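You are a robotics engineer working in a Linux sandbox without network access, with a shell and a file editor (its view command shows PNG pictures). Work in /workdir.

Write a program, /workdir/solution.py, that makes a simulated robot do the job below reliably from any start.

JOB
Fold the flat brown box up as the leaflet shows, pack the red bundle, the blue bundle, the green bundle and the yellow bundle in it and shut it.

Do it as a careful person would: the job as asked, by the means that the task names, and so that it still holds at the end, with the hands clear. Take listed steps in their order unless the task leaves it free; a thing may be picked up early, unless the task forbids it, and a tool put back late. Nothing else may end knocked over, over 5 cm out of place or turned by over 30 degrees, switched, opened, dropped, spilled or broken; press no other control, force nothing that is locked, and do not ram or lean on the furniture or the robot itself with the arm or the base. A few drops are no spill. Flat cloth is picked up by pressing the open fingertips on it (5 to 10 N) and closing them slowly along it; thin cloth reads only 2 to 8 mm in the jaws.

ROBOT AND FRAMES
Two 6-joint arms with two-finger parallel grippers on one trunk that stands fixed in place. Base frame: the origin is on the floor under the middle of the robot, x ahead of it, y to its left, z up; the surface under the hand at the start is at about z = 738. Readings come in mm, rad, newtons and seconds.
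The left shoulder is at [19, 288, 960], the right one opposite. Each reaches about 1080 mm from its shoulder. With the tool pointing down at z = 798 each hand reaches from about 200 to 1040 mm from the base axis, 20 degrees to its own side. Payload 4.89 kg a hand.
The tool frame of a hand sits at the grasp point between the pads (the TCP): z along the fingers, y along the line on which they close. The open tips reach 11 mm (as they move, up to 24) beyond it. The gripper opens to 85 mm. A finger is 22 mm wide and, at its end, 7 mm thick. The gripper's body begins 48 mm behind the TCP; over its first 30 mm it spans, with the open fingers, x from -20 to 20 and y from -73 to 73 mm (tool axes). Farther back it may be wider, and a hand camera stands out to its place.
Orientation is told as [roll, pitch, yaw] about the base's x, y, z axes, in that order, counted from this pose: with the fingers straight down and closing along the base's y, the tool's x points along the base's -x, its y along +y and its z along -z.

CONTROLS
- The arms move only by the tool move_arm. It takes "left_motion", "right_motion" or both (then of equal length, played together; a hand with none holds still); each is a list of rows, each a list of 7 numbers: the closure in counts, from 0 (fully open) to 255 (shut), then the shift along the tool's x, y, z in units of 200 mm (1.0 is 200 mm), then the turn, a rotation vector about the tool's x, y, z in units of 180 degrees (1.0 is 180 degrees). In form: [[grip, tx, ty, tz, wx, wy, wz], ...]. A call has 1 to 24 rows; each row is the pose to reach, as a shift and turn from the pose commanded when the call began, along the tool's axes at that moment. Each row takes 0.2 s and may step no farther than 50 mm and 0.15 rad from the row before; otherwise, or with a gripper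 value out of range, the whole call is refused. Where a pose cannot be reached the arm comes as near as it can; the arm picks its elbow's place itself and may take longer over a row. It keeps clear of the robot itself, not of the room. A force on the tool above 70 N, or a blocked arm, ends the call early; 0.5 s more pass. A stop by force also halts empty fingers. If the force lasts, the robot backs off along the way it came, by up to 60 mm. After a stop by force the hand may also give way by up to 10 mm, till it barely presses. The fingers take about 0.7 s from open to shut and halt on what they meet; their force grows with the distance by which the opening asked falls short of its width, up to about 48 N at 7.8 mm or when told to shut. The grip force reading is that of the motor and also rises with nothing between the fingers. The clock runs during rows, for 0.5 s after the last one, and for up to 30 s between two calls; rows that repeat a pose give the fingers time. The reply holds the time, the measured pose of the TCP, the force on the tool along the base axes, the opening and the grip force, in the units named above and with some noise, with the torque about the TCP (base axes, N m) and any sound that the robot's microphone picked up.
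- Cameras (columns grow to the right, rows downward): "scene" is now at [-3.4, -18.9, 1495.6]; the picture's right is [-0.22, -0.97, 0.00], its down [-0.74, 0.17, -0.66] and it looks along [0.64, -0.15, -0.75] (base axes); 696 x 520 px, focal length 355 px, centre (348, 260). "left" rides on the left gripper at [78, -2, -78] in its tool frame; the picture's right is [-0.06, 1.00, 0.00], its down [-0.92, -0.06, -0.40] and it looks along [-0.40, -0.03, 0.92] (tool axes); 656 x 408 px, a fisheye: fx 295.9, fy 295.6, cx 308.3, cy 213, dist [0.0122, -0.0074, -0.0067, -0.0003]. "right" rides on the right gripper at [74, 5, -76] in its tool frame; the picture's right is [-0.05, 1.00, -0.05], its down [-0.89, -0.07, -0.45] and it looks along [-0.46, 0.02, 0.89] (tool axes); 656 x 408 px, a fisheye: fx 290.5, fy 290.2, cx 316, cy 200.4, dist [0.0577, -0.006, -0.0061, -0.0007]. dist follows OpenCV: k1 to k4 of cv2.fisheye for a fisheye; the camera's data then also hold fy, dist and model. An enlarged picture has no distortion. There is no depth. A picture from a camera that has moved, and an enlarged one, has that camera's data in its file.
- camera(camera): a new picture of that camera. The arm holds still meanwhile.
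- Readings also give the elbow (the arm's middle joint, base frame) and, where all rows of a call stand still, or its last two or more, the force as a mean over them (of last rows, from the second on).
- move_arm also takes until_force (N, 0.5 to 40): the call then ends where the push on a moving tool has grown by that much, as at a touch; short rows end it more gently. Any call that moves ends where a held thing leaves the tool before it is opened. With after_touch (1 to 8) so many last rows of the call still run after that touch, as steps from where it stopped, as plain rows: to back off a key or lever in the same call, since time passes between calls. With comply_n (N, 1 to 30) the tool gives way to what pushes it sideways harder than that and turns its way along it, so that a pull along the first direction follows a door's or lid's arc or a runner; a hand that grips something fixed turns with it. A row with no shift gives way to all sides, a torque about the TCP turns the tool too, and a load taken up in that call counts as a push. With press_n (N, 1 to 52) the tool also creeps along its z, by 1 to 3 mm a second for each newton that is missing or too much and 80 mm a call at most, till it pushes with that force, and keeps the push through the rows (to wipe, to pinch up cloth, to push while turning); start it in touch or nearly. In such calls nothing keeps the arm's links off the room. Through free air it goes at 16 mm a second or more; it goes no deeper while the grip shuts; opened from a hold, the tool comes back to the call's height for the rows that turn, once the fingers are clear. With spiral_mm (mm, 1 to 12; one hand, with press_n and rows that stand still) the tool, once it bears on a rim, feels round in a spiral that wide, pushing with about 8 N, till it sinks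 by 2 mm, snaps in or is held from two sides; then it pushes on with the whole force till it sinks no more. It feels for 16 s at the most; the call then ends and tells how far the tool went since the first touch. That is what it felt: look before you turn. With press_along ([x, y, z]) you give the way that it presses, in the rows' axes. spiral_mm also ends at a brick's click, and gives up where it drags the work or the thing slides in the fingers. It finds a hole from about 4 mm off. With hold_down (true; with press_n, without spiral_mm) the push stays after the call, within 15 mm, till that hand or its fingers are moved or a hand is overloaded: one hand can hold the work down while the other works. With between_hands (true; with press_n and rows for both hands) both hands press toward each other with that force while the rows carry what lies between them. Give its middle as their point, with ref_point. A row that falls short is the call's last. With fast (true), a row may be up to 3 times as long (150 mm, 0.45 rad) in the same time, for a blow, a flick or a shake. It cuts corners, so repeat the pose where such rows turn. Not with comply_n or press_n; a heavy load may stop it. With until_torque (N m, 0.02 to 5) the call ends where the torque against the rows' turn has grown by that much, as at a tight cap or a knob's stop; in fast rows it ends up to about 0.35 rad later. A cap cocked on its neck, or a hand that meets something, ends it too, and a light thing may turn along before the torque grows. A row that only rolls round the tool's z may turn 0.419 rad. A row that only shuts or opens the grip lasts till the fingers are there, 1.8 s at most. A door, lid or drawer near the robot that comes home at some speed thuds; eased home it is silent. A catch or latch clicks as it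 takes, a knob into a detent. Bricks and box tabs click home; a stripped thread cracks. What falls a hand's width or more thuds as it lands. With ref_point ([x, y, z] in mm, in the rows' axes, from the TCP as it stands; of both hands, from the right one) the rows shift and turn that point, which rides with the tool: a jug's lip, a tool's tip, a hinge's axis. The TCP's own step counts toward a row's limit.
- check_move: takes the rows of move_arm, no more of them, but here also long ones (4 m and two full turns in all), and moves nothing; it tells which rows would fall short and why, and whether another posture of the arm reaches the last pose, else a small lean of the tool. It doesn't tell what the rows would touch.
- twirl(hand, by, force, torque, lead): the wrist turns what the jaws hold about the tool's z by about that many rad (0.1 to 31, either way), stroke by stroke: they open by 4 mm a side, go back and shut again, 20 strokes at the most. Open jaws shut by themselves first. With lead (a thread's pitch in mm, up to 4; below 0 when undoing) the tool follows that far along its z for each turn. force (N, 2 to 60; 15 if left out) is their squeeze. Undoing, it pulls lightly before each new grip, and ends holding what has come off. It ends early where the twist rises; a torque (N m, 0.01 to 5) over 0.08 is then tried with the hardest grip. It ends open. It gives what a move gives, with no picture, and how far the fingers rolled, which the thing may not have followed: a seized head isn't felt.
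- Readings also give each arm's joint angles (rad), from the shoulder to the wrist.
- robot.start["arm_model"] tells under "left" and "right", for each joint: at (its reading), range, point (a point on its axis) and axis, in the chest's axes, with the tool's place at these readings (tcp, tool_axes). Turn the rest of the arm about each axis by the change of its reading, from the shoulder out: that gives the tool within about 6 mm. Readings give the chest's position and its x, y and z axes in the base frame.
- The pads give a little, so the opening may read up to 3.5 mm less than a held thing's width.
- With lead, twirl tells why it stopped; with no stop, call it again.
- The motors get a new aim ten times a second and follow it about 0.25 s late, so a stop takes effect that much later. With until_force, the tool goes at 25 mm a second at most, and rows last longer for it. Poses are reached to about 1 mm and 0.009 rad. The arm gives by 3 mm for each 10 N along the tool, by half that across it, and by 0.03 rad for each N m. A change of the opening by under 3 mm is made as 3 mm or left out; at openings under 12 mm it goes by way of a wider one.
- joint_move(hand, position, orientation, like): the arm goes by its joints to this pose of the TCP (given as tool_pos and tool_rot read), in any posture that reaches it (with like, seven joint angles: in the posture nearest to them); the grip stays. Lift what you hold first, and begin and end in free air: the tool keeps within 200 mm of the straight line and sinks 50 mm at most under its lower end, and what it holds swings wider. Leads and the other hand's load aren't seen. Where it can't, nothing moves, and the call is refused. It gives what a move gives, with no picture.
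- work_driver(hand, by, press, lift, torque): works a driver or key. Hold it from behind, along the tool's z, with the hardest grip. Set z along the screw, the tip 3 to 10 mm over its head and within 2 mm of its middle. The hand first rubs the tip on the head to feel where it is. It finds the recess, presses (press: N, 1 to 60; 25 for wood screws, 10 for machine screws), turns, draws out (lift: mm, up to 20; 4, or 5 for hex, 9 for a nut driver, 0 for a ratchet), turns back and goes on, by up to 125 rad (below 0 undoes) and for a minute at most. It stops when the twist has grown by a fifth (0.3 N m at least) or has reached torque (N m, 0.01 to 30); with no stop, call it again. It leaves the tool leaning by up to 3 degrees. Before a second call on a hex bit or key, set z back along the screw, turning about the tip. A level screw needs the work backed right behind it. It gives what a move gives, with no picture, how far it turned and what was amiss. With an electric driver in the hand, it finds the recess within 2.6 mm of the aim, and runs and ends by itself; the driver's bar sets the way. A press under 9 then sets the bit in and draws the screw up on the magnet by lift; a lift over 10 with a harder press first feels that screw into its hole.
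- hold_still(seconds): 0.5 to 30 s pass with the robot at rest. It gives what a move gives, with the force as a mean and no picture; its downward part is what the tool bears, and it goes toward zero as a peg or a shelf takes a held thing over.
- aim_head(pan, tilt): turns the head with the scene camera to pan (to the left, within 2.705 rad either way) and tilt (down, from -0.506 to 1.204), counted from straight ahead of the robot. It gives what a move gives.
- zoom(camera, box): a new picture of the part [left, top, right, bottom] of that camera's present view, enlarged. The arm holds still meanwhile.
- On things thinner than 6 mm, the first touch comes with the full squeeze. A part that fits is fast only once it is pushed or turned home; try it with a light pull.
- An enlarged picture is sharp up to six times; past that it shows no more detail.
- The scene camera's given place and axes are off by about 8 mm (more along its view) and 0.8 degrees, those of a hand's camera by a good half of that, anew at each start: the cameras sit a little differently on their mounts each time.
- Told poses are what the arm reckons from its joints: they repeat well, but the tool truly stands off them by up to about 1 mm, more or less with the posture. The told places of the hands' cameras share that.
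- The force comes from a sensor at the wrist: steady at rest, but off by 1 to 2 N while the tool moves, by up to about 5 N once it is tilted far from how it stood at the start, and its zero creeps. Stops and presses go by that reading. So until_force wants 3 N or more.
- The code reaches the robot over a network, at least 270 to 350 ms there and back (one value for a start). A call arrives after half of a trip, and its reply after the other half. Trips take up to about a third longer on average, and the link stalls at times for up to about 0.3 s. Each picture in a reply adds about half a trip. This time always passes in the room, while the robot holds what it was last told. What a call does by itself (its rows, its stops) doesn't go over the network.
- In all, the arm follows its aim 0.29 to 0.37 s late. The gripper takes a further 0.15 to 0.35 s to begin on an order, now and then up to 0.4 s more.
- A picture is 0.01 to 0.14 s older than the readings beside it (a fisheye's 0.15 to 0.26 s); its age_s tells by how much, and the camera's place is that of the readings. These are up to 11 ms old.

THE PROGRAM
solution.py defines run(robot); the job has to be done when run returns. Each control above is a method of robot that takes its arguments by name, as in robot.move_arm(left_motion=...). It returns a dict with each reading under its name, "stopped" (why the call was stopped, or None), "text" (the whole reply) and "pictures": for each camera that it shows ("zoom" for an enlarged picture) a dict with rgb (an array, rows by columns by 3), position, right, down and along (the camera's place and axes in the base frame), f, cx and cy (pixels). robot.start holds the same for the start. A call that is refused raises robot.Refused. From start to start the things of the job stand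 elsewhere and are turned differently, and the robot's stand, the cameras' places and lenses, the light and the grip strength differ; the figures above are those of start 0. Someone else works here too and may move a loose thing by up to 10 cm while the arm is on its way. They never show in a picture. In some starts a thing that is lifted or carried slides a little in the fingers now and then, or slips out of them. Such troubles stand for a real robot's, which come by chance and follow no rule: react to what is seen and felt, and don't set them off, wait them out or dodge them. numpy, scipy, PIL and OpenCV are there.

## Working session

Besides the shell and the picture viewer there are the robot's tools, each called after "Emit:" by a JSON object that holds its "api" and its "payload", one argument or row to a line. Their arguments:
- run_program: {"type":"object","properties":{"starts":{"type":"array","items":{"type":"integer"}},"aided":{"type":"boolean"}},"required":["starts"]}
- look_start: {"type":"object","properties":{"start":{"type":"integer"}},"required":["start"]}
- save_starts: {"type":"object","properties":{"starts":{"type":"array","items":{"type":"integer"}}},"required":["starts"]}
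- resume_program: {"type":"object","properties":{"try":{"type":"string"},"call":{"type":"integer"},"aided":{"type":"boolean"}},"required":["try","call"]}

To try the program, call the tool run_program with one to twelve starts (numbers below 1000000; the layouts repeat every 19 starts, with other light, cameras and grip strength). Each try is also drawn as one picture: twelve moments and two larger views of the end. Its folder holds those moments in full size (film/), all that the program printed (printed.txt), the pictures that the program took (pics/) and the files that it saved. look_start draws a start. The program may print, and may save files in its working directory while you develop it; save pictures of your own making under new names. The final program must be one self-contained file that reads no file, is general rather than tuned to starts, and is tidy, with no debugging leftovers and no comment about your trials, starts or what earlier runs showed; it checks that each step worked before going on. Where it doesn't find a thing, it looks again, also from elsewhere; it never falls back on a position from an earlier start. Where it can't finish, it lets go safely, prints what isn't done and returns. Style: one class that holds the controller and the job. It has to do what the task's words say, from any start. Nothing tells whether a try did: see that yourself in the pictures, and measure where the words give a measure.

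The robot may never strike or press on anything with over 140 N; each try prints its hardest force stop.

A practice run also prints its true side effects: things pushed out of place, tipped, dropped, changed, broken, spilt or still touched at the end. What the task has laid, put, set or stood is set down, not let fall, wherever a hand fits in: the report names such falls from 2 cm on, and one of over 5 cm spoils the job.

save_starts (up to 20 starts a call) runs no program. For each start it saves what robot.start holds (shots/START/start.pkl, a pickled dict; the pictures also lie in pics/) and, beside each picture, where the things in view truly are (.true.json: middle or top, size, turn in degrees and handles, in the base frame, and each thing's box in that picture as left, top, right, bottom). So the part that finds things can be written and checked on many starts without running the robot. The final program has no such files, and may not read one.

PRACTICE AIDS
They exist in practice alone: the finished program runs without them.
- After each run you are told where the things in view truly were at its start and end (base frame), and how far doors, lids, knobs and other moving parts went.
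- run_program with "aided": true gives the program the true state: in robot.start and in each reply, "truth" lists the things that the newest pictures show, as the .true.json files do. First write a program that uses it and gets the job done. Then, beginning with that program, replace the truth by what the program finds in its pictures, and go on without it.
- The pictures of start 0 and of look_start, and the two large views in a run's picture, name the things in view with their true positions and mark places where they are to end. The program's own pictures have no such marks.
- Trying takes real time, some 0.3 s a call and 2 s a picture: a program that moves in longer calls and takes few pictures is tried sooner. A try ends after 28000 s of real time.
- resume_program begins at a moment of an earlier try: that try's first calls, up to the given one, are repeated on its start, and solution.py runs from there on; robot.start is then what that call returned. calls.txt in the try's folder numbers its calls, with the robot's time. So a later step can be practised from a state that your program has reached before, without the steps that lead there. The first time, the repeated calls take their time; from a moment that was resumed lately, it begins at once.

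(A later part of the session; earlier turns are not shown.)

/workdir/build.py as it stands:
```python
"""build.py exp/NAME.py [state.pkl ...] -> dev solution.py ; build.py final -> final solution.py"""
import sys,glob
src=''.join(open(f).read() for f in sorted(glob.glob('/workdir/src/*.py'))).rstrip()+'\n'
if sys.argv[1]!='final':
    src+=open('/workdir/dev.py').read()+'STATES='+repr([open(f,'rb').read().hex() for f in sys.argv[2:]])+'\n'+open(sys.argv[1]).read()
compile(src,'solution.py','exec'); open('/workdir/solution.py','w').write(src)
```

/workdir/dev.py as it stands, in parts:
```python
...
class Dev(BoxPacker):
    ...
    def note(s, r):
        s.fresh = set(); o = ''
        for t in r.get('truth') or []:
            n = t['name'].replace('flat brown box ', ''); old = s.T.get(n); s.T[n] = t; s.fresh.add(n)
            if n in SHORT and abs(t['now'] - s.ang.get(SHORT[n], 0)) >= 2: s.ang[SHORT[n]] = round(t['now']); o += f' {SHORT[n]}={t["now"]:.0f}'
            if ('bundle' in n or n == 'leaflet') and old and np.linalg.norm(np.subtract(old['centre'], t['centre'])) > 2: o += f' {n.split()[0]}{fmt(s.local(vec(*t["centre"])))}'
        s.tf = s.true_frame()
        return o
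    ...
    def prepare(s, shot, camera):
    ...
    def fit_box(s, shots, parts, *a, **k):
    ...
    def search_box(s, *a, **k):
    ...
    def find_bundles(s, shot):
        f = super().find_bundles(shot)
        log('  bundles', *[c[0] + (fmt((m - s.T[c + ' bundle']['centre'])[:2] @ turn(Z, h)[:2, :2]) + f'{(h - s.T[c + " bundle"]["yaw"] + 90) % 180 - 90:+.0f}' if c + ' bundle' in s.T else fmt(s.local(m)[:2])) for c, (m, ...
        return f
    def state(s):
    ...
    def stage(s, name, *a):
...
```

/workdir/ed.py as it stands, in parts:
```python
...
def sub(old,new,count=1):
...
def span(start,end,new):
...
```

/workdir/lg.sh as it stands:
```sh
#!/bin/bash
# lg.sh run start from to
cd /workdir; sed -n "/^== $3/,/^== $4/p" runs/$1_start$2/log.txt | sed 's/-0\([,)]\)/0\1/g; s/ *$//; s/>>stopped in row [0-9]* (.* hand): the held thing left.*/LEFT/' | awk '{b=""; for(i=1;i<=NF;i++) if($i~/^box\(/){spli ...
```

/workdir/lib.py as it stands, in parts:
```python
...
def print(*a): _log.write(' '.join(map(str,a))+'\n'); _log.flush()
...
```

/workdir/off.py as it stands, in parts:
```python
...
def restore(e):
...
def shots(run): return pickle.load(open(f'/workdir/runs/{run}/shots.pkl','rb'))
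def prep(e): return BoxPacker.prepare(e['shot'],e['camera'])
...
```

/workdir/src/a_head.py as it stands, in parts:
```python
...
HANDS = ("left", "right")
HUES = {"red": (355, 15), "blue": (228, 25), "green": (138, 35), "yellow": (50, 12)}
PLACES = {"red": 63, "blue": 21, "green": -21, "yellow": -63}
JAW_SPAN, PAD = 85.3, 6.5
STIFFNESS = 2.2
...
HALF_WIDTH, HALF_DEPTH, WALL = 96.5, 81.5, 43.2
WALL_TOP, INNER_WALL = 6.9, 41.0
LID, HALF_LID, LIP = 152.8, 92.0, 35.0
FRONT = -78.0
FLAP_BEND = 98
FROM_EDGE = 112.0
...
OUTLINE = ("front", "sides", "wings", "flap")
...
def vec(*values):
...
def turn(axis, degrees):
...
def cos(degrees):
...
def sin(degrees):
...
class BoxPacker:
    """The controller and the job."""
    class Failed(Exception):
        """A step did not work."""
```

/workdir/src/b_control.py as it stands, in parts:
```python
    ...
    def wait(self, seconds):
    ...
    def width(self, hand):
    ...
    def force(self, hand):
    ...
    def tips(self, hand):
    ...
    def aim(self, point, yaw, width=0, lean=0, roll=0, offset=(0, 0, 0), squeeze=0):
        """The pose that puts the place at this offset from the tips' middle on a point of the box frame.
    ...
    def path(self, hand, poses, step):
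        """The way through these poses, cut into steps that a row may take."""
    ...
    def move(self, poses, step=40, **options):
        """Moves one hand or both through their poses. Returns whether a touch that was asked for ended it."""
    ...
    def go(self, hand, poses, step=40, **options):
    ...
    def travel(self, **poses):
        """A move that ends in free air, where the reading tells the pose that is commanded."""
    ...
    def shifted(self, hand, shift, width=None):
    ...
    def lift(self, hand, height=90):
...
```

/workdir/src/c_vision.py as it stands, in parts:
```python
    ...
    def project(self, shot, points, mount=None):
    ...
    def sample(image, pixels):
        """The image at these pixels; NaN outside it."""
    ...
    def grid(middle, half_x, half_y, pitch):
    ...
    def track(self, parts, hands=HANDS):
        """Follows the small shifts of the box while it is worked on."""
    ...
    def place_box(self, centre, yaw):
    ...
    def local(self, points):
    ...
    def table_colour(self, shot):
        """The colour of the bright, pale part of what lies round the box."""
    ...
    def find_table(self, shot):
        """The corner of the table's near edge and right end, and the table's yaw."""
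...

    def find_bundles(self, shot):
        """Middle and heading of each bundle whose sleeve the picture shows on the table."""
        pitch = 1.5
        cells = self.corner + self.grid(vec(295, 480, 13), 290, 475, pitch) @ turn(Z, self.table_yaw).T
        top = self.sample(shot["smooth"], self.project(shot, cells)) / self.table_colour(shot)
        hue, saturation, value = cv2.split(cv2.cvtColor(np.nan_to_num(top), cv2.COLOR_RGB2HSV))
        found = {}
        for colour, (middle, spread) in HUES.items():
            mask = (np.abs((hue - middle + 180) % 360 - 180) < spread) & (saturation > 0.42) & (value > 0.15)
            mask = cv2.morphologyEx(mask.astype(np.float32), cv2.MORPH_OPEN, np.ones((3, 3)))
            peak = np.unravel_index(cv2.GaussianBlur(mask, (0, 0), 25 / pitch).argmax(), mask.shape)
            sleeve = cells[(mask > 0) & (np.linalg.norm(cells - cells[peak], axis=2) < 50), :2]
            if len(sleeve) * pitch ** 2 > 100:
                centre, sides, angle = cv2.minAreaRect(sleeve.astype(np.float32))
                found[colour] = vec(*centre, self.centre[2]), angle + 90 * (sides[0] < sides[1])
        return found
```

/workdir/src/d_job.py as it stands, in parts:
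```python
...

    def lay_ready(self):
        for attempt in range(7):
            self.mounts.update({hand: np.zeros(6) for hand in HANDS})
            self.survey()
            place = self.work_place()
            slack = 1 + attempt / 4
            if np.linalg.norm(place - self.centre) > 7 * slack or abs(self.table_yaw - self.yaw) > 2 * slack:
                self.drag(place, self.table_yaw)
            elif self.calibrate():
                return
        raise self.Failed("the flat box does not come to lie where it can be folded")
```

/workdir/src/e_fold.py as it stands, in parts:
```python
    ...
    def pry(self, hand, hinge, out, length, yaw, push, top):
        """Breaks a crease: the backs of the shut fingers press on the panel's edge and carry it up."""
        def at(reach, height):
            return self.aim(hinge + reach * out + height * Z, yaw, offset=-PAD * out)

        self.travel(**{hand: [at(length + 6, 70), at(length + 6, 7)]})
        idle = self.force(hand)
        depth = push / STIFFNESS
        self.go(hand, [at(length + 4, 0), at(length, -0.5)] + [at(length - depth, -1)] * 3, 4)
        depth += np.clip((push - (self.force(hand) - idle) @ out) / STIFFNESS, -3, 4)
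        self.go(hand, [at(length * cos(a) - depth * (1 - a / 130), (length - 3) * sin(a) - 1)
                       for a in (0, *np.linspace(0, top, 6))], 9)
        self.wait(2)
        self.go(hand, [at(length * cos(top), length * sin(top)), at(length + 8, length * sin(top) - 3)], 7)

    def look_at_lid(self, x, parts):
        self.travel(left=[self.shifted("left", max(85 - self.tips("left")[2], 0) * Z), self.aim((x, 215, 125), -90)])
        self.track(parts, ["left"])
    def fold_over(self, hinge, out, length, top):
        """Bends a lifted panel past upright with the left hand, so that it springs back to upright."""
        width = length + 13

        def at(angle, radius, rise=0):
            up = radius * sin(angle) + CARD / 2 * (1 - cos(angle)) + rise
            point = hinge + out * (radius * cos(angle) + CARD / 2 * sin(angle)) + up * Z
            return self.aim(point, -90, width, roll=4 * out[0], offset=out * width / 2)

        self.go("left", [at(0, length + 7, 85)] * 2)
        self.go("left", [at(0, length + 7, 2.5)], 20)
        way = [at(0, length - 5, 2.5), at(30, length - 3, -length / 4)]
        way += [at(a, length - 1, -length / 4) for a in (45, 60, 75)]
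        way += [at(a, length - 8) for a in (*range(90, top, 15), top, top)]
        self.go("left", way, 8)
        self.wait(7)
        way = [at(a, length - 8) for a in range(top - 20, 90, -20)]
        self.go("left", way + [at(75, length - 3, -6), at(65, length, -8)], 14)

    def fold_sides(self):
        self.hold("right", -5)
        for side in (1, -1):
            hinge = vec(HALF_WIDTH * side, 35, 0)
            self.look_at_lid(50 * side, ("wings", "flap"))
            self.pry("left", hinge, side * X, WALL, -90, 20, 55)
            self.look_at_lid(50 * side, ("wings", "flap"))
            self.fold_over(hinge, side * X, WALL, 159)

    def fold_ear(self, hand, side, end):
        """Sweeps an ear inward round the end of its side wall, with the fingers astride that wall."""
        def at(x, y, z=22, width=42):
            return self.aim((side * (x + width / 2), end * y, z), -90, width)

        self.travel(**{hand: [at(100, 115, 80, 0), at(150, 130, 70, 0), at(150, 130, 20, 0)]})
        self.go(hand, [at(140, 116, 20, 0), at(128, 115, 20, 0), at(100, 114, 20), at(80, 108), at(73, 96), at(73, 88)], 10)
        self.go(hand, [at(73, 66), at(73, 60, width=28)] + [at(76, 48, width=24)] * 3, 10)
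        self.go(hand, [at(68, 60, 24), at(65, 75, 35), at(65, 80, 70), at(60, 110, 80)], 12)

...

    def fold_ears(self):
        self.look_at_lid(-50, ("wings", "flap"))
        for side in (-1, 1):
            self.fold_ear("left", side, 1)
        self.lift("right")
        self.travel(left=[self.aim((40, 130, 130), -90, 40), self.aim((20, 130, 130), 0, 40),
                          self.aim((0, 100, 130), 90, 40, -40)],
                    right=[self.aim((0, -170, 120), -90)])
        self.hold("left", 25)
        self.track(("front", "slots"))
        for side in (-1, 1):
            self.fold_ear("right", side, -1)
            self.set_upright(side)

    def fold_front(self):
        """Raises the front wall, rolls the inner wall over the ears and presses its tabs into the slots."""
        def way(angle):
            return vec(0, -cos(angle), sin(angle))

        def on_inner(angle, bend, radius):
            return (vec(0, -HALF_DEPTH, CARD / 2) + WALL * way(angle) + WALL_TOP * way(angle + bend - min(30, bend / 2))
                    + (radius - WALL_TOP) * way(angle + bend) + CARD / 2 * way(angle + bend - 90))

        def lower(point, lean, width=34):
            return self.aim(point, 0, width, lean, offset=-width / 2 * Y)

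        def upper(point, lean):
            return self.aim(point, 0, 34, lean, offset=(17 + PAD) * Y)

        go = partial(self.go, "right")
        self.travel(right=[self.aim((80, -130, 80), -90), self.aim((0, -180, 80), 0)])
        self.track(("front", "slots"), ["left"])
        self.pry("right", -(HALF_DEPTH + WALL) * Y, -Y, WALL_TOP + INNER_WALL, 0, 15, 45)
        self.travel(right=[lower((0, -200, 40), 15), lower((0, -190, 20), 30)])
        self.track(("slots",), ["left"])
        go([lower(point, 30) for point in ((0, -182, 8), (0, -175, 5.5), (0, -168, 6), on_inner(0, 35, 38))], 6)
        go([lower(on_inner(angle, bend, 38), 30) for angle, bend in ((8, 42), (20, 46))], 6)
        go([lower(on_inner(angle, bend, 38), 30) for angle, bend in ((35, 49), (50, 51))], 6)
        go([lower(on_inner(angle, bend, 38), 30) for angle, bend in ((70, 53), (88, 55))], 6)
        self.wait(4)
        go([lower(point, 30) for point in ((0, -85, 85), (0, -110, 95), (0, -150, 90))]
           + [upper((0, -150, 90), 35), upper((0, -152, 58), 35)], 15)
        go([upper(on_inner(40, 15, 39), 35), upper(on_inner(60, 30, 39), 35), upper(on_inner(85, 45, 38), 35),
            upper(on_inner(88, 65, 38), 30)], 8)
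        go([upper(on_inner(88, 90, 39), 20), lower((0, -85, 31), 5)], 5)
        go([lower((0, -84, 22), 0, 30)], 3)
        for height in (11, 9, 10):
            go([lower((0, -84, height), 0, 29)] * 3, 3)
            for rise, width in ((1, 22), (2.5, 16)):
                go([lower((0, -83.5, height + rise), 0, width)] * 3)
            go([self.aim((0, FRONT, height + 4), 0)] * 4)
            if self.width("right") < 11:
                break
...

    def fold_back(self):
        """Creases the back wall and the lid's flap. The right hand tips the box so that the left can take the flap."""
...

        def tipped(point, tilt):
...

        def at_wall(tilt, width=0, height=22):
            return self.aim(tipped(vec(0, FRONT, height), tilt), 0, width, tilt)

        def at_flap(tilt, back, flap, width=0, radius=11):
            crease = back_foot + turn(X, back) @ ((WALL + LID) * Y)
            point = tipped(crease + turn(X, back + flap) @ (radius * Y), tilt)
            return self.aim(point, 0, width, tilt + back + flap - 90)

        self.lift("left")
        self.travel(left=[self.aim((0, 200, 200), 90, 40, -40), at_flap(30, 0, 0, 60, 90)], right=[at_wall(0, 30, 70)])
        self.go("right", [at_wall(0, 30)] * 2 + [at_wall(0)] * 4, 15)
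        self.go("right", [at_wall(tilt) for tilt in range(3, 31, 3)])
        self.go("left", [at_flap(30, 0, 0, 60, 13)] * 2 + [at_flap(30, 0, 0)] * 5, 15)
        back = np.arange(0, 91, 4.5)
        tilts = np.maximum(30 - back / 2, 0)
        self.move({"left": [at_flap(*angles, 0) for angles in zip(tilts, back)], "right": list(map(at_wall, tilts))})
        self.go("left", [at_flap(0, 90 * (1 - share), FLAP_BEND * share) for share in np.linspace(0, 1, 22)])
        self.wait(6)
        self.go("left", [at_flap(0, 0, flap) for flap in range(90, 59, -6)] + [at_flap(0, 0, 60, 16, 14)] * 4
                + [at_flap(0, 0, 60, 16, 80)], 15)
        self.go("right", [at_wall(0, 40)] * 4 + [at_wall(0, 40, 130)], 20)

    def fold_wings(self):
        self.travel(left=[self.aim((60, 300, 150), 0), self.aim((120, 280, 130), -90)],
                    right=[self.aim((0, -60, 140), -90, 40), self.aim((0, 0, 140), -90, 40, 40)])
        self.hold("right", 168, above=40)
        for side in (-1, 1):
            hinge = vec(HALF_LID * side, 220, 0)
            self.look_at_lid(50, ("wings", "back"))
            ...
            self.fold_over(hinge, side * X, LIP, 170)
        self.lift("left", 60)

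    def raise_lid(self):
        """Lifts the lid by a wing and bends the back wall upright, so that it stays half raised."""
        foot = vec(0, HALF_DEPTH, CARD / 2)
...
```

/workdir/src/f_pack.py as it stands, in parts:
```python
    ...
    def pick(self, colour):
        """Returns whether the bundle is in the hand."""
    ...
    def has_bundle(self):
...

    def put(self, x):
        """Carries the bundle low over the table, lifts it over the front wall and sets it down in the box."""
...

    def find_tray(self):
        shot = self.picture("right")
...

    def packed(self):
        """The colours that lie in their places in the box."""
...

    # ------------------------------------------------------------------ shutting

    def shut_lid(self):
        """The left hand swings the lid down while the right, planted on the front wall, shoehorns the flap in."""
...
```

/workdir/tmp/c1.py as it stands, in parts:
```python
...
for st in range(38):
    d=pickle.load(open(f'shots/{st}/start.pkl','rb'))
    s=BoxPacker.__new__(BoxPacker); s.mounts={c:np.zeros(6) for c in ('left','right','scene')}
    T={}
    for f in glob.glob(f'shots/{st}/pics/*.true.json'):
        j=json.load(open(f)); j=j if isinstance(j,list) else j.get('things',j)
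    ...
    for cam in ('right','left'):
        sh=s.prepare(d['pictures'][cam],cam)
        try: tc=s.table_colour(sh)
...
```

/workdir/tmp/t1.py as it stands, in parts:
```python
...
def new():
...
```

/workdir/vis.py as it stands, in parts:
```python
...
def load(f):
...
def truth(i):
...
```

```bash
cd /workdir && python3 - <<'E'
from ed import *
span('''    def find_bundles(self, shot):''',None,'''    def find_bundles(self, shot):
        """Middle and heading of each bundle on the table. Its sleeve is a coloured frame round a pale label."""
        pitch = 1.5
        cells = self.corner + self.grid(vec(295, 480, BUNDLE), 290, 475, pitch) @ turn(Z, self.table_yaw).T
        top = self.sample(shot["smooth"], self.project(shot, cells)) / self.table_colour(shot)
        hue, saturation, value = cv2.split(cv2.cvtColor(np.nan_to_num(top), cv2.COLOR_RGB2HSV))
        found = {}
        for colour, (middle, spread) in HUES.items():
            strength = saturation * value * (np.abs((hue - middle + 180) % 360 - 180) < spread) * (saturation > 0.4)
            mask = np.uint8(strength > np.clip(0.45 * cv2.medianBlur(strength, 3).max(), 0.1, 0.35))
            for operation, size in ((cv2.MORPH_CLOSE, 27), (cv2.MORPH_OPEN, 11)):
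                mask = cv2.morphologyEx(mask, operation, cv2.getStructuringElement(cv2.MORPH_ELLIPSE, (size, size)))
            count, patches = cv2.connectedComponents(mask)
            best = 0.03
            for patch in (patches == k for k in range(1, count)):
                centre, sides, angle = cv2.minAreaRect(cells[patch, :2].astype(np.float32))
                likeness = np.percentile(strength[patch], 85) * min(np.mean(saturation[patch] < 0.3), 0.3)
                if 40 < max(sides) < 90 and min(sides) < 55 and likeness > best:
                    best, found[colour] = likeness, (vec(*centre, self.centre[2]), angle + 90 * (sides[0] < sides[1]))
        return found

''')
sub('''FRONT = -78.0''','''FRONT = -78.0
BUNDLE = 26.0''')
s=open('dev.py').read()
s=s.replace('''["yaw"] + 90) % 180 - 90''','''["yaw"]) % 180 - 90''')
open('dev.py','w').write(s)
E
cat > tmp/c2.py <<'E'
from off import *
import json
def rep(s,sh,T):
    f=s.find_bundles(sh); o=[]
    for c in HUES:
        t=T.get(c+' bundle')
        if not t: continue
        px=s.project(sh,vec(*t['centre'])); vis=20<px[0]<sh['warmth'].shape[1]-20 and 20<px[1]<sh['warmth'].shape[0]-20
        if c in f:
            m,h=f[c]; e=(m-t['centre'])[:2]@turn(Z,h)[:2,:2]; o.append('%s(%.0f,%.0f)%+.0f'%(c[0],*e,(h-t['yaw'])%180-90))
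        elif vis: o.append(c[0]+'?')
    return ' '.join(o).replace('-0','0')
if len(sys.argv)>1:
  for e in shots(sys.argv[1])[:22]: print(e['n'],rep(restore(e),prep(e),e['T']),end=' | ')
else:
  for st in range(0,38):
    d=pickle.load(open(f'shots/{st}/start.pkl','rb'))
    s=BoxPacker.__new__(BoxPacker); s.mounts={c:np.zeros(6) for c in ('left','right','scene')}
    T={}
    for f in glob.glob(f'shots/{st}/pics/*.true.json'):
        j=json.load(open(f)); j=j if isinstance(j,list) else j.get('things',j)
        for t in j: T[t['name']]=t
    if 'flat brown box' not in T: continue
    b=T['flat brown box']; s.place_box(vec(*b['centre'])-2*Z,b['yaw'])
    s.corner=vec(150,-800,s.centre[2]); s.table_yaw=0
    try: print(st,rep(s,s.prepare(d['pictures']['right'],'right'),T),end=' | ')
    except Exception as x: print(st,'exc',end=' | ')
E
./py tmp/c2.py 052_start2; echo; ./py tmp/c2.py; head -30 tmp/t5.py
```

```text
188 r? | 190 r(1,0)0 g(0,3)-8 y(-1,-6)+2 | 192 r(0,1)-4 g(-1,3)-8 y(-2,-9)+2 | 198 r(3,16)+89 | 203 r(0,1)+1 | 205 r(4,4)+1 b(1,1)+0 g(0,8)-6 y? | 207 r(2,17)+29 b(1,1)+0 g(-1,8)-8 y(8,-1)+2 | 213 r? b(1,21)-89 | 218 r(-2,-1)0 b(0,0)+4 | 220 g(1,-1)+0 y(-1,0)+2 | 222 g(0,-1)+0 y? | 228 r(-1,-3)+2 b(-1,-2)+4 g(3,20)-89 | 233 r(-1,0)0 b(0,-1)+3 g(-1,0)+1 | 235 y(0,-1)+2 | 237 r? b(3,-1)0 g(3,0)0 y? | 239 y(-1,-6)+2 | 241 y(-1,-1)+2 | 248 r(4,1)-1 b(3,1)+0 g(3,-1)-3 | 250 r(-3,-2)-1 b(-2,-2)-1 g(-3,-1)-3 y(242,391)+59 | 252 r(3,1)+3 b(-6,-1)+3 g? | 254 r(4,0)+1 b(1,-2)+1 g(0,-1)+1 | 261 r(3,1)+1 b(2,-1)+1 g(2,0)+3 y(1,19)+12 | 
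0 r? b? g(-3,11)+3 y(-4,9)-1 | 1 r? b? g? y? | 2 r? b? g(-3,3)-2 y? | 3 r? b(3,6)+10 g(3,4)+2 y? | 4 r(-1,14)+0 b? g? y? | 5 r(6,6)+1 b(4,-2)-2 g? y? | 6 r(-2,11)+3 b(-1,10)+4 g? y? | 7 r(-2,0)+1 b(0,5)+1 g? y? | 8 r? b? g? y? | 9 r? b? g(6,7)0 y(2,-2)-3 | 10 r? b? g? y? | 11 r(7,20)-3 b? g? y(9,8)-6 | 12 r? b(2,7)+1 g(-2,8)+2 y(-1,8)+9 | 13 r? b(-3,15)+4 g? y(2,14)-1 | 14 r(-2,10)+4 b? g? y(-2,5)+4 | 15 r? b? g? y? | 16 r(-5,1)+2 b(-4,7)+2 g? y(-4,4)+1 | 17 r(1,5)+0 b(0,12)-5 g? y? | 18 r(3,8)-2 b? g(1,13)-10 y? | 19 r? b(-1,-1)-3 g? y(-4,6)+1 | 20 r? b? g? y? | 21 r(12,11)-7 b? g(6,9)+0 y? | 22 r(-1,8)-8 b(3,2)+6 g? y? | 23 r? b? g? y? | 24 r(-1,11)+2 b(-1,2)-1 g? y? | 25 r(3,9)+6 b(4,7)+3 g? y? | 26 r(-5,-3)-2 b(2,-1)-2 g? y? | 27 r(-5,0)-6 b(-2,-4)+5 g? y? | 28 r(0,10)-2 b? g(-3,7)+4 y? | 29 r? b? g? y? | 30 r(-7,5)-1 b(-9,3)-1 g? y? | 31 r? b(-5,9)0 g(-4,11)+1 y? | 32 r? b(-1,5)+1 g? y? | 33 r(3,6)+6 b? g? y(3,2)-1 | 34 r(0,8)-2 b(-6,4)+4 g? y? | 35 r(-5,8)+2 b? g(-2,8)+2 y(-3,10)+3 | 36 r(-2,2)-2 b(-1,9)-5 g? y? | 37 r(12,10)0 b? g(8,15)-10 y? | from t1 import *
rows=[]
for i in (1,6,9,16):
    D=pickle.load(open(f'survey/{i}.pkl','rb')); s=new(); c,B=D['frame']; s.place_box(c,np.degrees(np.arctan2(B[1,0],B[0,0])))
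    r=[]
    for k,cam in(('wide','scene'),('right0','right')):
        sh=s.prepare(D[k],cam)
        cells=s.grid(c+vec(20,-340,13),165,165,1.5)
        top=s.sample(sh['smooth'],s.project(sh,cells))/s.table_colour(sh)
        h,sa,v=cv2.split(cv2.cvtColor(np.nan_to_num(top),cv2.COLOR_RGB2HSV)); M=np.zeros(top.shape,np.uint8)
        for (col,(m,sp)),bgr in zip(HUES.items(),((0,0,255),(255,0,0),(0,255,0),(0,255,255))):
            M[(np.abs((h-m+180)%360-180)<sp)&(sa>.48)&(v>.15)]=bgr
        r+=[np.clip(np.nan_to_num(top)*220,0,255).astype(np.uint8)[::-1,::-1,::-1],M[::-1,::-1]]
    rows.append(np.hstack(r))
cv2.imwrite('tmp/m.png',np.vstack([np.hstack(rows[:2]),np.hstack(rows[2:])]))
```

```bash
cd /workdir && python3 - <<'E'
from ed import *
sub('''HUES = {"red": (355, 15), "blue": (228, 25), "green": (138, 35), "yellow": (50, 12)}''','''# Each sleeve's hue, that hue's spread, and the least chroma that sets it off from the card.
HUES = {"red": (355, 17, 0.14), "blue": (228, 22, 0.1), "green": (138, 35, 0.1), "yellow": (55, 17, 0.22)}''')
span('''        for colour, (middle, spread) in HUES.items():''','''        return found''','''        for colour, (middle, spread, least) in HUES.items():
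            chroma = saturation * value * (np.abs((hue - middle + 180) % 360 - 180) < spread) * (saturation > 0.38)
            mask = np.uint8(chroma > np.clip(0.45 * cv2.medianBlur(chroma, 3).max(), least, 0.35))
            for operation, size in ((cv2.MORPH_CLOSE, 27), (cv2.MORPH_OPEN, 7)):
                mask = cv2.morphologyEx(mask, operation, cv2.getStructuringElement(cv2.MORPH_ELLIPSE, (size, size)))
            best = 0
            for outline in cv2.findContours(mask, cv2.RETR_EXTERNAL, cv2.CHAIN_APPROX_SIMPLE)[0]:
                patch = cv2.fillConvexPoly(0 * mask, cv2.convexHull(outline), 1) > 0
                centre, sides, angle = cv2.minAreaRect(cells[patch, :2].astype(np.float32))
                likeness = (np.percentile(chroma[patch], 85) - least) * (0.2 + np.mean(saturation[patch] < 0.3))
                if 36 < max(sides) < 95 and 14 < min(sides) < 60 and likeness > best:
                    best, found[colour] = likeness, (vec(*centre, self.centre[2]), angle + 90 * (sides[0] < sides[1]))
''')
E
./py tmp/c2.py 052_start2; echo; for r in 046_start15 046_start8 047_start17 047_start2; do ./py tmp/c2.py $r 2>&1| tail -1 | cut -c1-200; done; ./py -c "
import pickle
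D=pickle.load(open('survey/1.pkl','rb')); print(D.keys())"; cat tmp/t4.py | head -30
```

```text
188 r(19,19)-85 b(1,25)-8 | 190 r(1,0)-4 g(1,0)-1 y(-1,-5)+2 | 192 r(0,0)-4 g(0,1)-1 y(-2,-7)+2 | 198 r(4,16)-88 y(139,-261)+2 | 203 r(-1,1)+1 b(0,24)-11 | 205 r(1,4)+1 b(1,1)+1 g(0,5)-4 y? | 207 r(7,10)+1 b(1,1)+1 g(0,6)-6 y(3,-1)+2 | 213 r? b(3,23)-86 y(442,201)-88 | 218 r(-1,-1)+2 b(0,-1)+4 | 220 g(1,-1)+1 y(-1,0)+2 | 222 g(0,-1)+0 y(-1,0)+2 | 228 r(0,-2)+2 b(-1,-2)+4 g(3,22)-87 | 233 r(2,0)+2 b(0,-1)+3 g(-1,0)+3 | 235 r(-7,1)+2 y(0,-1)+2 | 237 r(5,8)-19 b(3,-1)-1 g(3,0)+3 y? | 239 y(-1,-6)+2 | 241 y(-1,-1)+2 | 248 r(5,0)-2 b(4,1)+3 g(3,1)-1 | 250 r(-2,-4)-1 b(-3,-2)+3 g(-3,-1)-1 | 252 r(1,0)0 b(-3,-1)-1 g(-9,1)+3 | 254 r(1,-1)0 b(0,-2)+3 g(0,-1)0 | 261 r(3,0)-1 b(3,0)-1 g(3,1)+3 y(2,-13)+2 | 
TypeError: loop of ufunc does not support argument 0 of type NoneType which has no callable radians method
TypeError: loop of ufunc does not support argument 0 of type NoneType which has no callable radians method
TypeError: loop of ufunc does not support argument 0 of type NoneType which has no callable radians method
TypeError: loop of ufunc does not support argument 0 of type NoneType which has no callable radians method
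dict_keys(['start', 'wide', 'L', 'R', 'frame', 'blank', 'right0', 'right1', 'right2', 'right3', 'T'])
from t1 import *
import os
for i in range(19):
    d=glob.glob(f'runs/03[23]_start{i}')[0]; p=load(sorted(glob.glob(d+'/pics/*_scene.png'))[1]); T={**truth(i+19),**truth(i)}; b=T['flat brown box']
    if os.path.exists(f'survey/{i}.pkl'): T.update(pickle.load(open(f'survey/{i}.pkl','rb'))['T'])
    s=new(); sh=s.prepare(p,'scene'); t=time.time()
    q=s.search_box(sh,FLAT,(300,500),range(-180,180,3)); n=s.fit_box([sh],FLAT)
    s.corner,s.table_yaw=s.find_table(sh); F=s.find_bundles(s.prepare(load(sorted(glob.glob(d+'/pics/*_zoom.png'))[1]),'scene')); A=turn(Z,s.table_yaw); e=s.centre-b['centre']
    o=f'{i}'
    for c in HUES:
        t=T.get(c+' bundle')
        o+=f' {c[0]}'+(' MISSING' if c not in F else f'{(F[c][0]-e-t["centre"])[:2].round().astype(int) if t else "?"}{round((F[c][1]-t["yaw"])%180-90) if t else ""}')
    g=[]
    Bs=[(vec(*T[c+' bundle']['centre']),T[c+' bundle']['yaw']+90) if c+' bundle' in T else (F[c][0]-e,F[c][1]) for c in HUES if c in F or c+' bundle' in T]
    for k,(c,y) in enumerate(Bs):
        P=np.vstack([c2+s.grid(vec(0,0,0),52,14,2).reshape(-1,3)@turn(Z,y2).T for j,(c2,y2) in enumerate(Bs) if j!=k]); L=(P-c)@turn(Z,y); L=L[abs(L[:,0])<15]
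        g.append(round(abs(L[:,1]).min()) if len(L) else 999)
    print(o,'gap',min(g))
```

```bash
cd /workdir && cat > tmp/c3.py <<'E'
from t1 import *
import os
for i in range(19):
    d=glob.glob(f'runs/03[23]_start{i}')[0]; p=load(sorted(glob.glob(d+'/pics/*_scene.png'))[1]); T={**truth(i+19),**truth(i)}; b=T['flat brown box']
    if os.path.exists(f'survey/{i}.pkl'): T.update(pickle.load(open(f'survey/{i}.pkl','rb'))['T'])
    s=new(); sh=s.prepare(p,'scene'); s.place_box(vec(*b['centre'][:2],738),b['yaw'])
    q=s.search_box(sh,OUTLINE,(40,40),3,8); n=s.fit_box([sh],OUTLINE,(12,6,3))
    s.corner,s.table_yaw=s.find_table(sh); t0=time.time(); F=s.find_bundles(s.prepare(load(sorted(glob.glob(d+'/pics/*_zoom.png'))[1]),'scene')); e=s.centre-b['centre']
    o=f'{i}'
    for c in HUES:
        t=T.get(c+' bundle')
        o+=f' {c[0]}'+(' MISSING' if c not in F else f'{np.linalg.norm((F[c][0]-e-t["centre"])[:2]):.0f}/{round((F[c][1]-t["yaw"])%180-90)}' if t else "")
    print(o,end=' | ')
print(time.time()-t0)
E
./py tmp/c3.py
```

```text
0 r9/0 b5/-1 g10/1 y11/0 | 1 r14/4 b3/1 g2/5 y6/2 | 2 r5/1 b7/0 g8/-3 y6/2 | 3 r6/-2 b18/4 g15/0 y9/-2 | 4 r13/-4 b7/-1 g15/-5 y5/3 | 5 r19/1 b14/-3 g MISSING y21/-2 | 6 r6/2 b7/0 g11/-4 y6/4 | 7 r3/1 b10/0 g5/-2 y6/2 | 8 r5/1 b8/0 g4/1 y13/-1 | 9 r1/2 b7/0 g6/0 y3/2 | 10 r14/1 b20/0 g17/-2 y20/-3 | 11 r14/-2 b3/0 g3/-1 y3/0 | 12 r17/0 b12/1 g13/-3 y14/-2 | 13 r14/4 b11/-1 g11/-3 y7/0 | 14 r19/1 b8/-6 g14/0 y18/0 | 15 r7/0 b11/0 g17/0 y6/0 | 16 r7/3 b10/-2 g7/-3 y9/1 | 17 r12/1 b12/4 g7/2 y9/-1 | 18 r9/7 b9/3 g9/-5 y11/0 | 0.06780457496643066
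```

```bash
cd /workdir && python3 - <<'E'
from ed import *
sub('''PLACES = {"red": 63, "blue": 21, "green": -21, "yellow": -63}
''','''# The x at which each bundle is lowered into the box, and the x to which it is then slid.
PLACES = {"red": (55, 63), "blue": (11, 19), "green": (-32, -14), "yellow": (-62, -61)}
''')
span('''    def put(self, x):''','''    def find_tray''','''    def put(self, x, final_x):
        """Carries the bundle low over the table, lifts it over the front wall and sets it down in the box."""
        axes = self.axes.T @ self.goal["right"][1]
        lean = np.degrees(np.arcsin(axes[2, 0]))

        def at(*point):
            return self.aim(point, -90, 27, lean, squeeze=8)

        start = self.tips("right")
        edge = (x, -165) if start[1] < -165 else start[:2]
        self.travel(right=[at(*edge, start[2]), at(*edge, 75), at(x, -120, 75)])
        self.find_tray()
        self.go("right", [at(x, 4, 75), at(x, 4, 66)])
        if self.has_bundle():
            self.go("right", [at(x, 4, 5)] * 2, 10, until_force=7)
            self.go("right", [self.shifted("right", vec(final_x - x, 0, 1))] * 2, 6)
        self.go("right", [self.shifted("right", 0 * Z, self.width("right") + 7)] * 4)
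        self.travel(right=[self.shifted("right", 60 * Z), self.aim((0, 0, 110), -90, JAW_SPAN)])

''')
span('''    def packed(self):''','''    # ------------------------------------------------------------------ shutting''','''    def is_packed(self, colour):
        found = self.find_bundles(self.find_tray())
        if colour not in found:
            return False
        middle, heading = self.bundles[colour] = found[colour]
        x, y, _ = self.local(middle)
        return abs(x - PLACES[colour][1]) < 8 and -14 < y < 24 and abs(cos(heading - self.yaw)) < 0.25

    def pack(self):
        self.travel(right=[self.aim((0, 0, 110), -90, JAW_SPAN)])
        self.find_tray()
        for colour, place in PLACES.items():
            for _ in range(6):
                if self.pick(colour):
                    del self.bundles[colour]
                    self.put(*place)
                    if self.is_packed(colour):
                        break
            else:
                raise self.Failed(f"the {colour} bundle is not in the box")

''')
# pry / fold_over checks
sub('''        self.wait(2)
        self.go(hand, [at(length * cos(top), length * sin(top)), at(length + 8, length * sin(top) - 3)], 7)
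''','''        self.wait(2)
        lifted = (self.force(hand) - idle) @ out > 3
        self.go(hand, [at(length * cos(top), length * sin(top)), at(length + 8, length * sin(top) - 3)], 7)
        return lifted
''')
sub('''        self.go("left", [at(0, length + 7, 85)] * 2)
''','''        self.go("left", [at(0, length + 7, 85)] * 3)
        idle = self.force("left")
''')
sub('''        self.wait(7)
        way = [at(a, length - 8) for a in range(top - 20, 90, -20)]
        self.go("left", way + [at(75, length - 3, -6), at(65, length, -8)], 14)
''','''        self.wait(7)
        bent = np.linalg.norm(self.force("left") - idle) > 2
        way = [at(a, length - 8) for a in range(top - 20, 90, -20)]
        self.go("left", way + [at(75, length - 3, -6), at(65, length, -8)], 14)
        return bent

    def fold_up(self, hinge, length, top, view, parts):
        """Folds a side wall or a wing, following the box by the edges of these parts."""
        out = np.sign(hinge[0]) * X
        for push in (20, 24, 28):
            self.look_at_lid(view, parts)
            if self.pry("left", hinge, out, length, -90, push, 55):
                self.look_at_lid(view, parts)
                if self.fold_over(hinge, out, length, top):
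                    return
        raise self.Failed("a panel does not fold up")
''')
span('''            hinge = vec(HALF_WIDTH * side, 35, 0)''','''
    def fold_ear(''','''            self.fold_up(vec(HALF_WIDTH * side, 35, 0), WALL, 159, 50 * side, ("wings", "flap"))
''')
span('''            hinge = vec(HALF_LID * side, 220, 0)''','''        self.lift("left", 60)''','''            self.fold_up(vec(HALF_LID * side, 220, 0), LIP, 170, 50, ("wings", "back"))
''')
sub('''        self.travel(right=[self.aim((80, -130, 80), -90), self.aim((0, -180, 80), 0)])
        self.track(("front", "slots"), ["left"])
        self.pry("right", -(HALF_DEPTH + WALL) * Y, -Y, WALL_TOP + INNER_WALL, 0, 15, 45)
''','''        self.travel(right=[self.aim((80, -130, 80), -90), self.aim((0, -180, 80), 0)])
        for push in (15, 20, 25):
            self.track(("front", "slots"), ["left"])
            if self.pry("right", -(HALF_DEPTH + WALL) * Y, -Y, WALL_TOP + INNER_WALL, 0, push, 45):
                break
        else:
            raise self.Failed("the inner wall does not come off the table")
''')
sub('''        go([lower((0, -84, 22), 0, 30)], 3)
        for height in (11, 9, 10):
''','''        go([lower((0, -84, 26), 0, 30)] + [lower((0, -84, 26), 0, 19)] * 4, 3)
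        go([lower((0, -84, 26), 0, 29)] * 3)
        for height in (9, 8, 10, 9):
''')
span('''        def at_wall(tilt, width=0, height=22):''','''    def fold_wings''','''        def at_wall(tilt, width=0, height=22):
            return self.aim(tipped(vec(-45, FRONT, height), tilt), 0, width, tilt)

        def at_flap(tilt, back, slope, width=0, radius=11):
            """The slope is the flap's against the table. The lid's crease gives way along with the back wall's."""
            crease = back_foot + turn(X, back) @ (WALL * Y) + turn(X, 1.44 * back) @ (LID * Y)
            return self.aim(tipped(crease, tilt) + turn(X, slope) @ vec(45, radius, 0), 0, width, slope - 90)

        def check_hold():
            if self.width("left") < 1.5 or self.width("right") < 6:
                raise self.Failed("the flap and the front wall are not in the hands")

        self.lift("left")
        self.travel(left=[self.aim((0, 200, 200), 90, 40, -40), at_flap(30, 0, 30, 60, 90)], right=[at_wall(0, 30, 70)])
        self.go("right", [at_wall(0, 30)] * 2 + [at_wall(0)] * 4, 15)
        self.go("right", [at_wall(tilt) for tilt in range(3, 31, 3)])
        self.go("left", [at_flap(30, 0, 30, 60, 13)] * 2 + [at_flap(30, 0, 30)] * 5, 15)
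        check_hold()
        angles = [(max(30 - 0.7 * back, 0), back) for back in np.linspace(0, 86, 24)]
        self.move({"left": [at_flap(tilt, back, min(tilt + 1.44 * back, 95)) for tilt, back in angles],
                   "right": [at_wall(tilt) for tilt, back in angles]})
        self.go("left", [at_flap(0, back, FLAP_BEND - back / 12) for back in np.linspace(86, 0, 24)])
        self.wait(7)
        check_hold()
        self.go("left", [at_flap(0, 5, 68)] + [at_flap(0, 5, 68, 30, 14)] * 4 + [at_flap(0, 5, 68, 30, 80)], 15)
        self.go("right", [at_wall(0, 40)] * 4 + [at_wall(0, 40, 130)], 20)

''')
sub("FLAP_BEND = 98","FLAP_BEND = 102")
E
cat > exp/m2.py <<'E'
def main(s):
    for n in ('lay_ready','fold_sides','fold_ears','fold_front','fold_back','fold_wings','raise_lid','pack','shut_lid','is_shut'): s.stage(n)
E
cat > mk.sh <<'E'
#!/bin/bash
# mk.sh [fromstage [state.pkl ...]]
cd /workdir; F=${1:-lay_ready}; shift
cat > exp/auto.py <<X
def main(s):
    N=['lay_ready','fold_sides','fold_ears','fold_front','fold_back','fold_wings','raise_lid','pack','shut_lid','is_shut']
    for n in N[N.index('$F'):]: s.stage(n)
X
python3 build.py exp/auto.py "$@"
E
chmod +x mk.sh; ./mk.sh fold_front runs/047_start2/state_94.pkl
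```

```text
(no output)
```

Emit:
{"api": "resume_program", "payload": {
  "try": "047_start2",
  "call": 94,
  "aided": true
}}

```text
start 2: the program ran to its end; ended at 654 s after 169 calls; force stops 0; side effects: none; picture: runs/053_start2/film.png
truly, at the start (base frame, mm): flat brown box middle [549.0, -45.0, 732.0], turned -7.0 degrees; red bundle middle [520.0, -274.0, 744.0], turned -94.0 degrees; flat brown box inside top [549.0, -43.0, 733.0], turned -7.0 degrees; blue bundle middle [361.0, -310.0, 744.0], turned -75.0 degrees; green bundle middle [495.0, -478.0, 744.0], turned 2.0 degrees; yellow bundle middle [461.0, -381.0, 744.0], turned -100.0 degrees; flat brown box back wall middle [562.0, 57.0, 732.0], turned to -0.0 degrees (shut 90.0, open 0.0); flat brown box right side middle [666.0, -60.0, 732.0], turned to 0.0 degrees (shut 90.0, open 0.0); flat brown box front wall middle [536.0, -148.0, 732.0], turned to -0.0 degrees (shut 90.0, open 0.0); flat brown box left side middle [432.0, -30.0, 732.0], turned to 0.0 degrees (shut 90.0, open 0.0); flat brown box right back ear middle [679.0, 41.0, 732.0], turned to 0.0 degrees (shut 90.0, open 0.0); flat brown box wall top middle [533.0, -172.0, 732.0], turned to -0.0 degrees (shut 90.0, open 0.0); flat brown box left back ear middle [445.0, 72.0, 732.0], turned to 0.0 degrees (shut 90.0, open 0.0); flat brown box right front ear middle [653.0, -165.0, 732.0], turned to -0.0 degrees (shut 90.0, open 0.0); flat brown box inner wall middle [530.0, -196.0, 732.0], turned to 0.0 degrees (shut 90.0, open 0.0); flat brown box left front ear middle [419.0, -135.0, 732.0], turned to -0.0 degrees (shut 90.0, open 0.0)
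truly, at the end (base frame, mm): flat brown box middle [415.0, -30.0, 732.0], turned -11.0 degrees; flat brown box inside top [416.0, -28.0, 733.0], turned -11.0 degrees; flat brown box back wall middle [431.0, 51.0, 753.0], turned to 87.3 degrees (shut 90.0, open 0.0); flat brown box left back ear middle [360.0, 61.0, 753.0], turned to 89.3 degrees (shut 90.0, open 0.0); flat brown box lid middle [417.0, -23.0, 772.0], turned to 95.1 degrees (shut 90.0, open 0.0); flat brown box left lid wing middle [327.0, -7.0, 755.0], turned to 93.7 degrees (shut 90.0, open 0.0); flat brown box right side middle [510.0, -49.0, 753.0], turned to 89.6 degrees (shut 90.0, open 0.0); flat brown box left side middle [320.0, -11.0, 753.0], turned to 89.6 degrees (shut 90.0, open 0.0); flat brown box lid flap middle [402.0, -99.0, 751.0], turned to 84.4 degrees (shut 90.0, open 0.0); flat brown box wall top middle [400.0, -107.0, 775.0], turned to 89.6 degrees (shut 90.0, open 0.0); flat brown box inner wall middle [401.0, -103.0, 754.0], turned to 89.6 degrees (shut 90.0, open 0.0); flat brown box front wall middle [399.0, -110.0, 753.0], turned to 89.3 degrees (shut 90.0, open 0.0); new module middle [469.0, 436.0, 745.0], turned -130.0 degrees; yellow tray middle [573.0, 435.0, 742.0], turned -87.0 degrees; leaflet middle [765.0, -201.0, 863.0], turned -98.0 degrees
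truly, parts that move: flat brown box back wall turns from 90 (shut) to 0 (open) degrees: -0 at the start, -0 to 90.6 on the way, 87.3 at the end; flat brown box right side turns from 90 (shut) to 0 (open) degrees: 0 at the start, 0 to 90.6 on the way, 89.6 at the end; flat brown box front wall turns from 90 (shut) to 0 (open) degrees: -0 at the start, -0 to 90.8 on the way, 89.3 at the end; flat brown box left side turns from 90 (shut) to 0 (open) degrees: 0 at the start, 0 to 91 on the way, 89.6 at the end; flat brown box right back ear turns from 90 (shut) to 0 (open) degrees: 0 at the start, 0 to 89.3 on the way, 89.3 at the end; flat brown box wall top turns from 90 (shut) to 0 (open) degrees: -0 at the start, -0 to 98.2 on the way, 89.6 at the end; flat brown box left back ear turns from 90 (shut) to 0 (open) degrees: 0 at the start, 0 to 89.3 on the way, 89.3 at the end; flat brown box right front ear turns from 90 (shut) to 0 (open) degrees: -0 at the start, -0 to 94.1 on the way, 89.5 at the end
```

```bash
cd /workdir && ./lg.sh 053 2 fold_front fold_wings | tail -n +18;  ./lg.sh 053 2 pack END
```

```text
111 r(0,-67,35)F(1,0,6)w35 top=94 fs=90 ns=90 
112 r(0,-72,29)F(-1,5,8)w20 top=98 iw=44 
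113 r(0,-69,28)F(1,-1,4)w29 iw=34 nfe=90 ffe=90 
114 r(1,-68,11)F(0,1,6)w29 iw=51 
115 r(1,-71,10)F(2,4,0)w24 iw=61 fw=88 
116 r(1,-74,11)F(3,3,-2)w16 iw=93 top=76 
117 r(1,-77,11)F(3,1,-2)w9 iw=109 top=71 fw=90 
118 r(1,-77,11)F(1,2,6)w9 
119 r(0,-78,9)F(0,0,0)w16 iw=102 top=77 
120 r(0,-79,70)F(0,0,0)w30 
121 r(0,-79,54)F(1,0,0)w0 
122 r(0,-77,46)F(-6,-3,25)w0 top=88 iw=91  >>heard: click, click
123 r(0,-78,69)F(0,0,-1)w0 
== fold_back call 123 t 296.5
124 l(3,24,81)F(-2,2,0)w39 
125 l(46,307,226)F(-3,2,0)w60 r(-45,-78,70)F(0,0,0)w30 
126 r(-45,-78,21)F(1,-1,0)w10 
127 r(-45,-89,21)F(1,1,0)w10 box(0.6,-16.1,0.8)-0.1t29
128 l(45,238,187)F(-3,3,0)w3 box(0.4,-16.8,0.8)+0.1t30
129 l(45,-2,184)F(1,2,1)w3 r(-45,-78,22)F(-1,-3,6)w10 flap=-28 lid=35 box(0.5,0.1,-0.2)-0.3
130 l(46,275,13)F(0,3,1)w3 flap=102 lid=0 
131 l(45,275,13)F(0,3,0)w3 
132 l(45,306,99)F(-2,1,0)w30 flap=59 lid=7 
133 r(-45,-78,130)F(0,0,0)w40 
== fold_wings call 133 t 340.7
== pack call 182 t 474.6
183 r(0,0,110)F(0,0,0)w85 box(-5.4,-3.3,-0.2)-2.4
fit ['r'] [75] box(-2.3,0.2,-0.2)+0.0
185 r(152,-228,120)F(0,0,0)w44 lid=7 
bundles r(0,0)-4 g(1,0)-1 y(-1,-5)+2
187 r(151,-218,60)F(0,-1,0)w44 
bundles r(0,-1)+2 g(0,1)-1 y(-1,-8)+2
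189 r(152,-218,50)F(0,0,0)w44 
190 r(151,-217,6)F(0,-1,0)w44 
191 r(152,-217,7)F(1,0,0)w29 
192 r(151,-217,43)F(0,0,0)w29 red(150,-218,50) 
193 r(54,-120,75)F(1,-1,0)w29 red(54,-120,82) 
fit ['r'] [55] box(-0.3,0.1,-0.2)-0.2
195 r(56,4,66)F(0,-1,-1)w29 red(57,5,72) 
196 r(57,4,10)F(1,-1,2)w29 red(57,4,17)  touch
197 r(65,4,11)F(0,-1,0)w29 red(65,4,18) 
198 r(65,4,12)F(1,-1,0)w35 box(2.3,0.4,-0.2)+0.0
199 r(0,-1,109)F(1,0,0)w85 
fit ['r'] [77] box(-0.8,0.1,-0.2)+0.3
bundles r(6,0)+4 b(1,27)-12
201 r(0,-295,120)F(1,0,0)w44 
bundles r(2,4)+4 b(1,1)+1 g(0,4)-4
203 r(3,-283,60)F(0,0,0)w44 
bundles r(6,10)-14 b(1,2)+2 g(0,6)-5
205 r(2,-282,50)F(1,0,0)w44 
206 r(2,-282,6)F(0,-1,1)w44 
207 r(2,-283,7)F(0,-1,0)w29 blue(2,-283,15) 
208 r(2,-283,43)F(1,-1,-1)w29 blue(2,-283,50) 
209 r(11,-119,76)F(1,-1,-1)w29 blue(11,-119,84) 
fit ['r'] [60] box(-0.4,0.1,-0.2)-0.1
211 r(12,3,65)F(0,-1,0)w29 blue(12,4,73) 
212 r(12,3,10)F(1,0,1)w29 blue(12,4,17)  touch
213 r(20,3,10)F(-1,0,0)w29 blue(21,3,18) 
214 r(20,3,11)F(0,0,0)w36 red(67,3,17) 
215 r(0,0,110)F(0,0,0)w85 
fit ['r'] [77] box(-0.8,0.3,-0.2)+0.1
bundles r(3,-1)+3 b(0,0)+0
217 r(162,-440,122)F(0,0,0)w44 
bundles g(1,-1)+0 y(0,0)+2
219 r(167,-422,60)F(1,0,0)w44 
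bundles g(0,-1)+0 y(0,0)+2
221 r(167,-422,50)F(0,-1,0)w44 
222 r(167,-422,6)F(0,-2,0)w44 
223 r(167,-423,7)F(1,0,0)w29 
224 r(167,-423,43)F(1,-1,0)w29 green(166,-423,51) 
225 r(-33,-120,74)F(0,-1,0)w29 green(-32,-120,82) 
fit ['r'] [71] box(-0.6,-0.0,-0.2)-0.2
227 r(-32,4,65)F(1,0,0)w29 green(-32,3,73) 
228 r(-31,4,10)F(0,0,1)w29 green(-32,3,17)  touch
229 r(-13,4,11)F(-1,0,0)w29 blue(28,4,17) green(-13,4,18) 
230 r(-13,4,11)F(0,0,0)w35 blue(33,3,17) 
231 r(0,0,110)F(0,-1,0)w85 
fit ['r'] [75] box(-0.6,-0.5,-0.2)+0.1
bundles r(3,-1)-1 b(0,-1)+2 g(-1,0)+3
233 r(111,-347,121)F(1,-1,0)w44 
bundles r(-11,1)+3 y(0,-1)+2
235 r(114,-335,59)F(1,-1,0)w44 
bundles y(-1,-1)+2
237 r(115,-334,50)F(1,-1,0)w44 
238 r(115,-334,7)F(0,0,0)w44 
239 r(115,-334,7)F(1,0,0)w29 
240 r(115,-334,43)F(1,0,0)w29 yellow(114,-334,51) 
241 r(-62,-120,75)F(0,-2,0)w29 yellow(-62,-119,84) 
fit ['r'] [66] box(-0.2,-0.4,-0.2)-0.1
243 r(-61,3,66)F(1,0,1)w29 yellow(-61,4,74) 
244 r(-61,4,9)F(0,0,1)w29 yellow(-60,4,17)  touch
245 r(-60,4,10)F(0,0,0)w29 
246 r(-60,4,11)F(0,0,1)w35 
247 r(0,0,110)F(0,0,-1)w85 
fit ['r'] [75] box(-0.8,-0.1,-0.2)+0.2
bundles r(-1,-2)-1 b(-1,-1)+2 g(-1,0)+3 y(-2,2)-1
== shut_lid call 248 t 602.6
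249 l(0,284,117)F(-3,3,0)w40 r(0,-76,60)F(2,0,1)w0 
250 r(0,-76,48)F(1,0,22)w0 
251 l(-1,218,75)F(-2,3,1)w40 
252 l(1,-9,97)F(-3,4,2)w40 lid=63 bw=91 
253 r(0,-74,46)F(-3,-7,20)w0 lid=69 flap=93 bw=85 
254 l(1,-13,91)F(-5,8,10)w40 r(0,-74,46)F(-1,-7,20)w0 flap=99 bw=88 
255 l(1,-18,79)F(-3,6,4)w40 r(0,-74,47)F(-3,-3,20)w0 flap=105 lid=75 bw=90 
256 l(1,-21,70)F(-5,10,8)w40 r(0,-75,47)F(-1,-4,19)w0 flap=99 lid=80 
257 r(0,-76,49)F(1,0,23)w0 lid=85 flap=92 bw=88 
258 l(1,-26,50)F(-4,5,14)w40 lid=94 flap=85 
259 l(1,-27,50)F(-4,4,14)w40 
260 l(1,-26,108)F(-3,3,0)w40 r(1,-126,115)F(1,1,0)w0 
== is_shut call 260 t 641.9
261 l(0,129,60)F(-4,4,1)w85 r(0,-199,200)F(0,0,0)w0 fbe=89 nbe=89 
262 l(0,129,61)F(-3,4,1)w85 r(0,-199,200)F(0,0,0)w0 
-> True
END call 263 t 653.4 {'fs': 90, 'fbe': 89, 'ffe': 90, 'ns': 90, 'nbe': 89, 'nfe': 90, 'iw': 91, 'top': 88, 'fw': 90, 'flap': 85, 'lid': 94, 'bw': 88, 'nwing': 93, 'fwing': 98}
```

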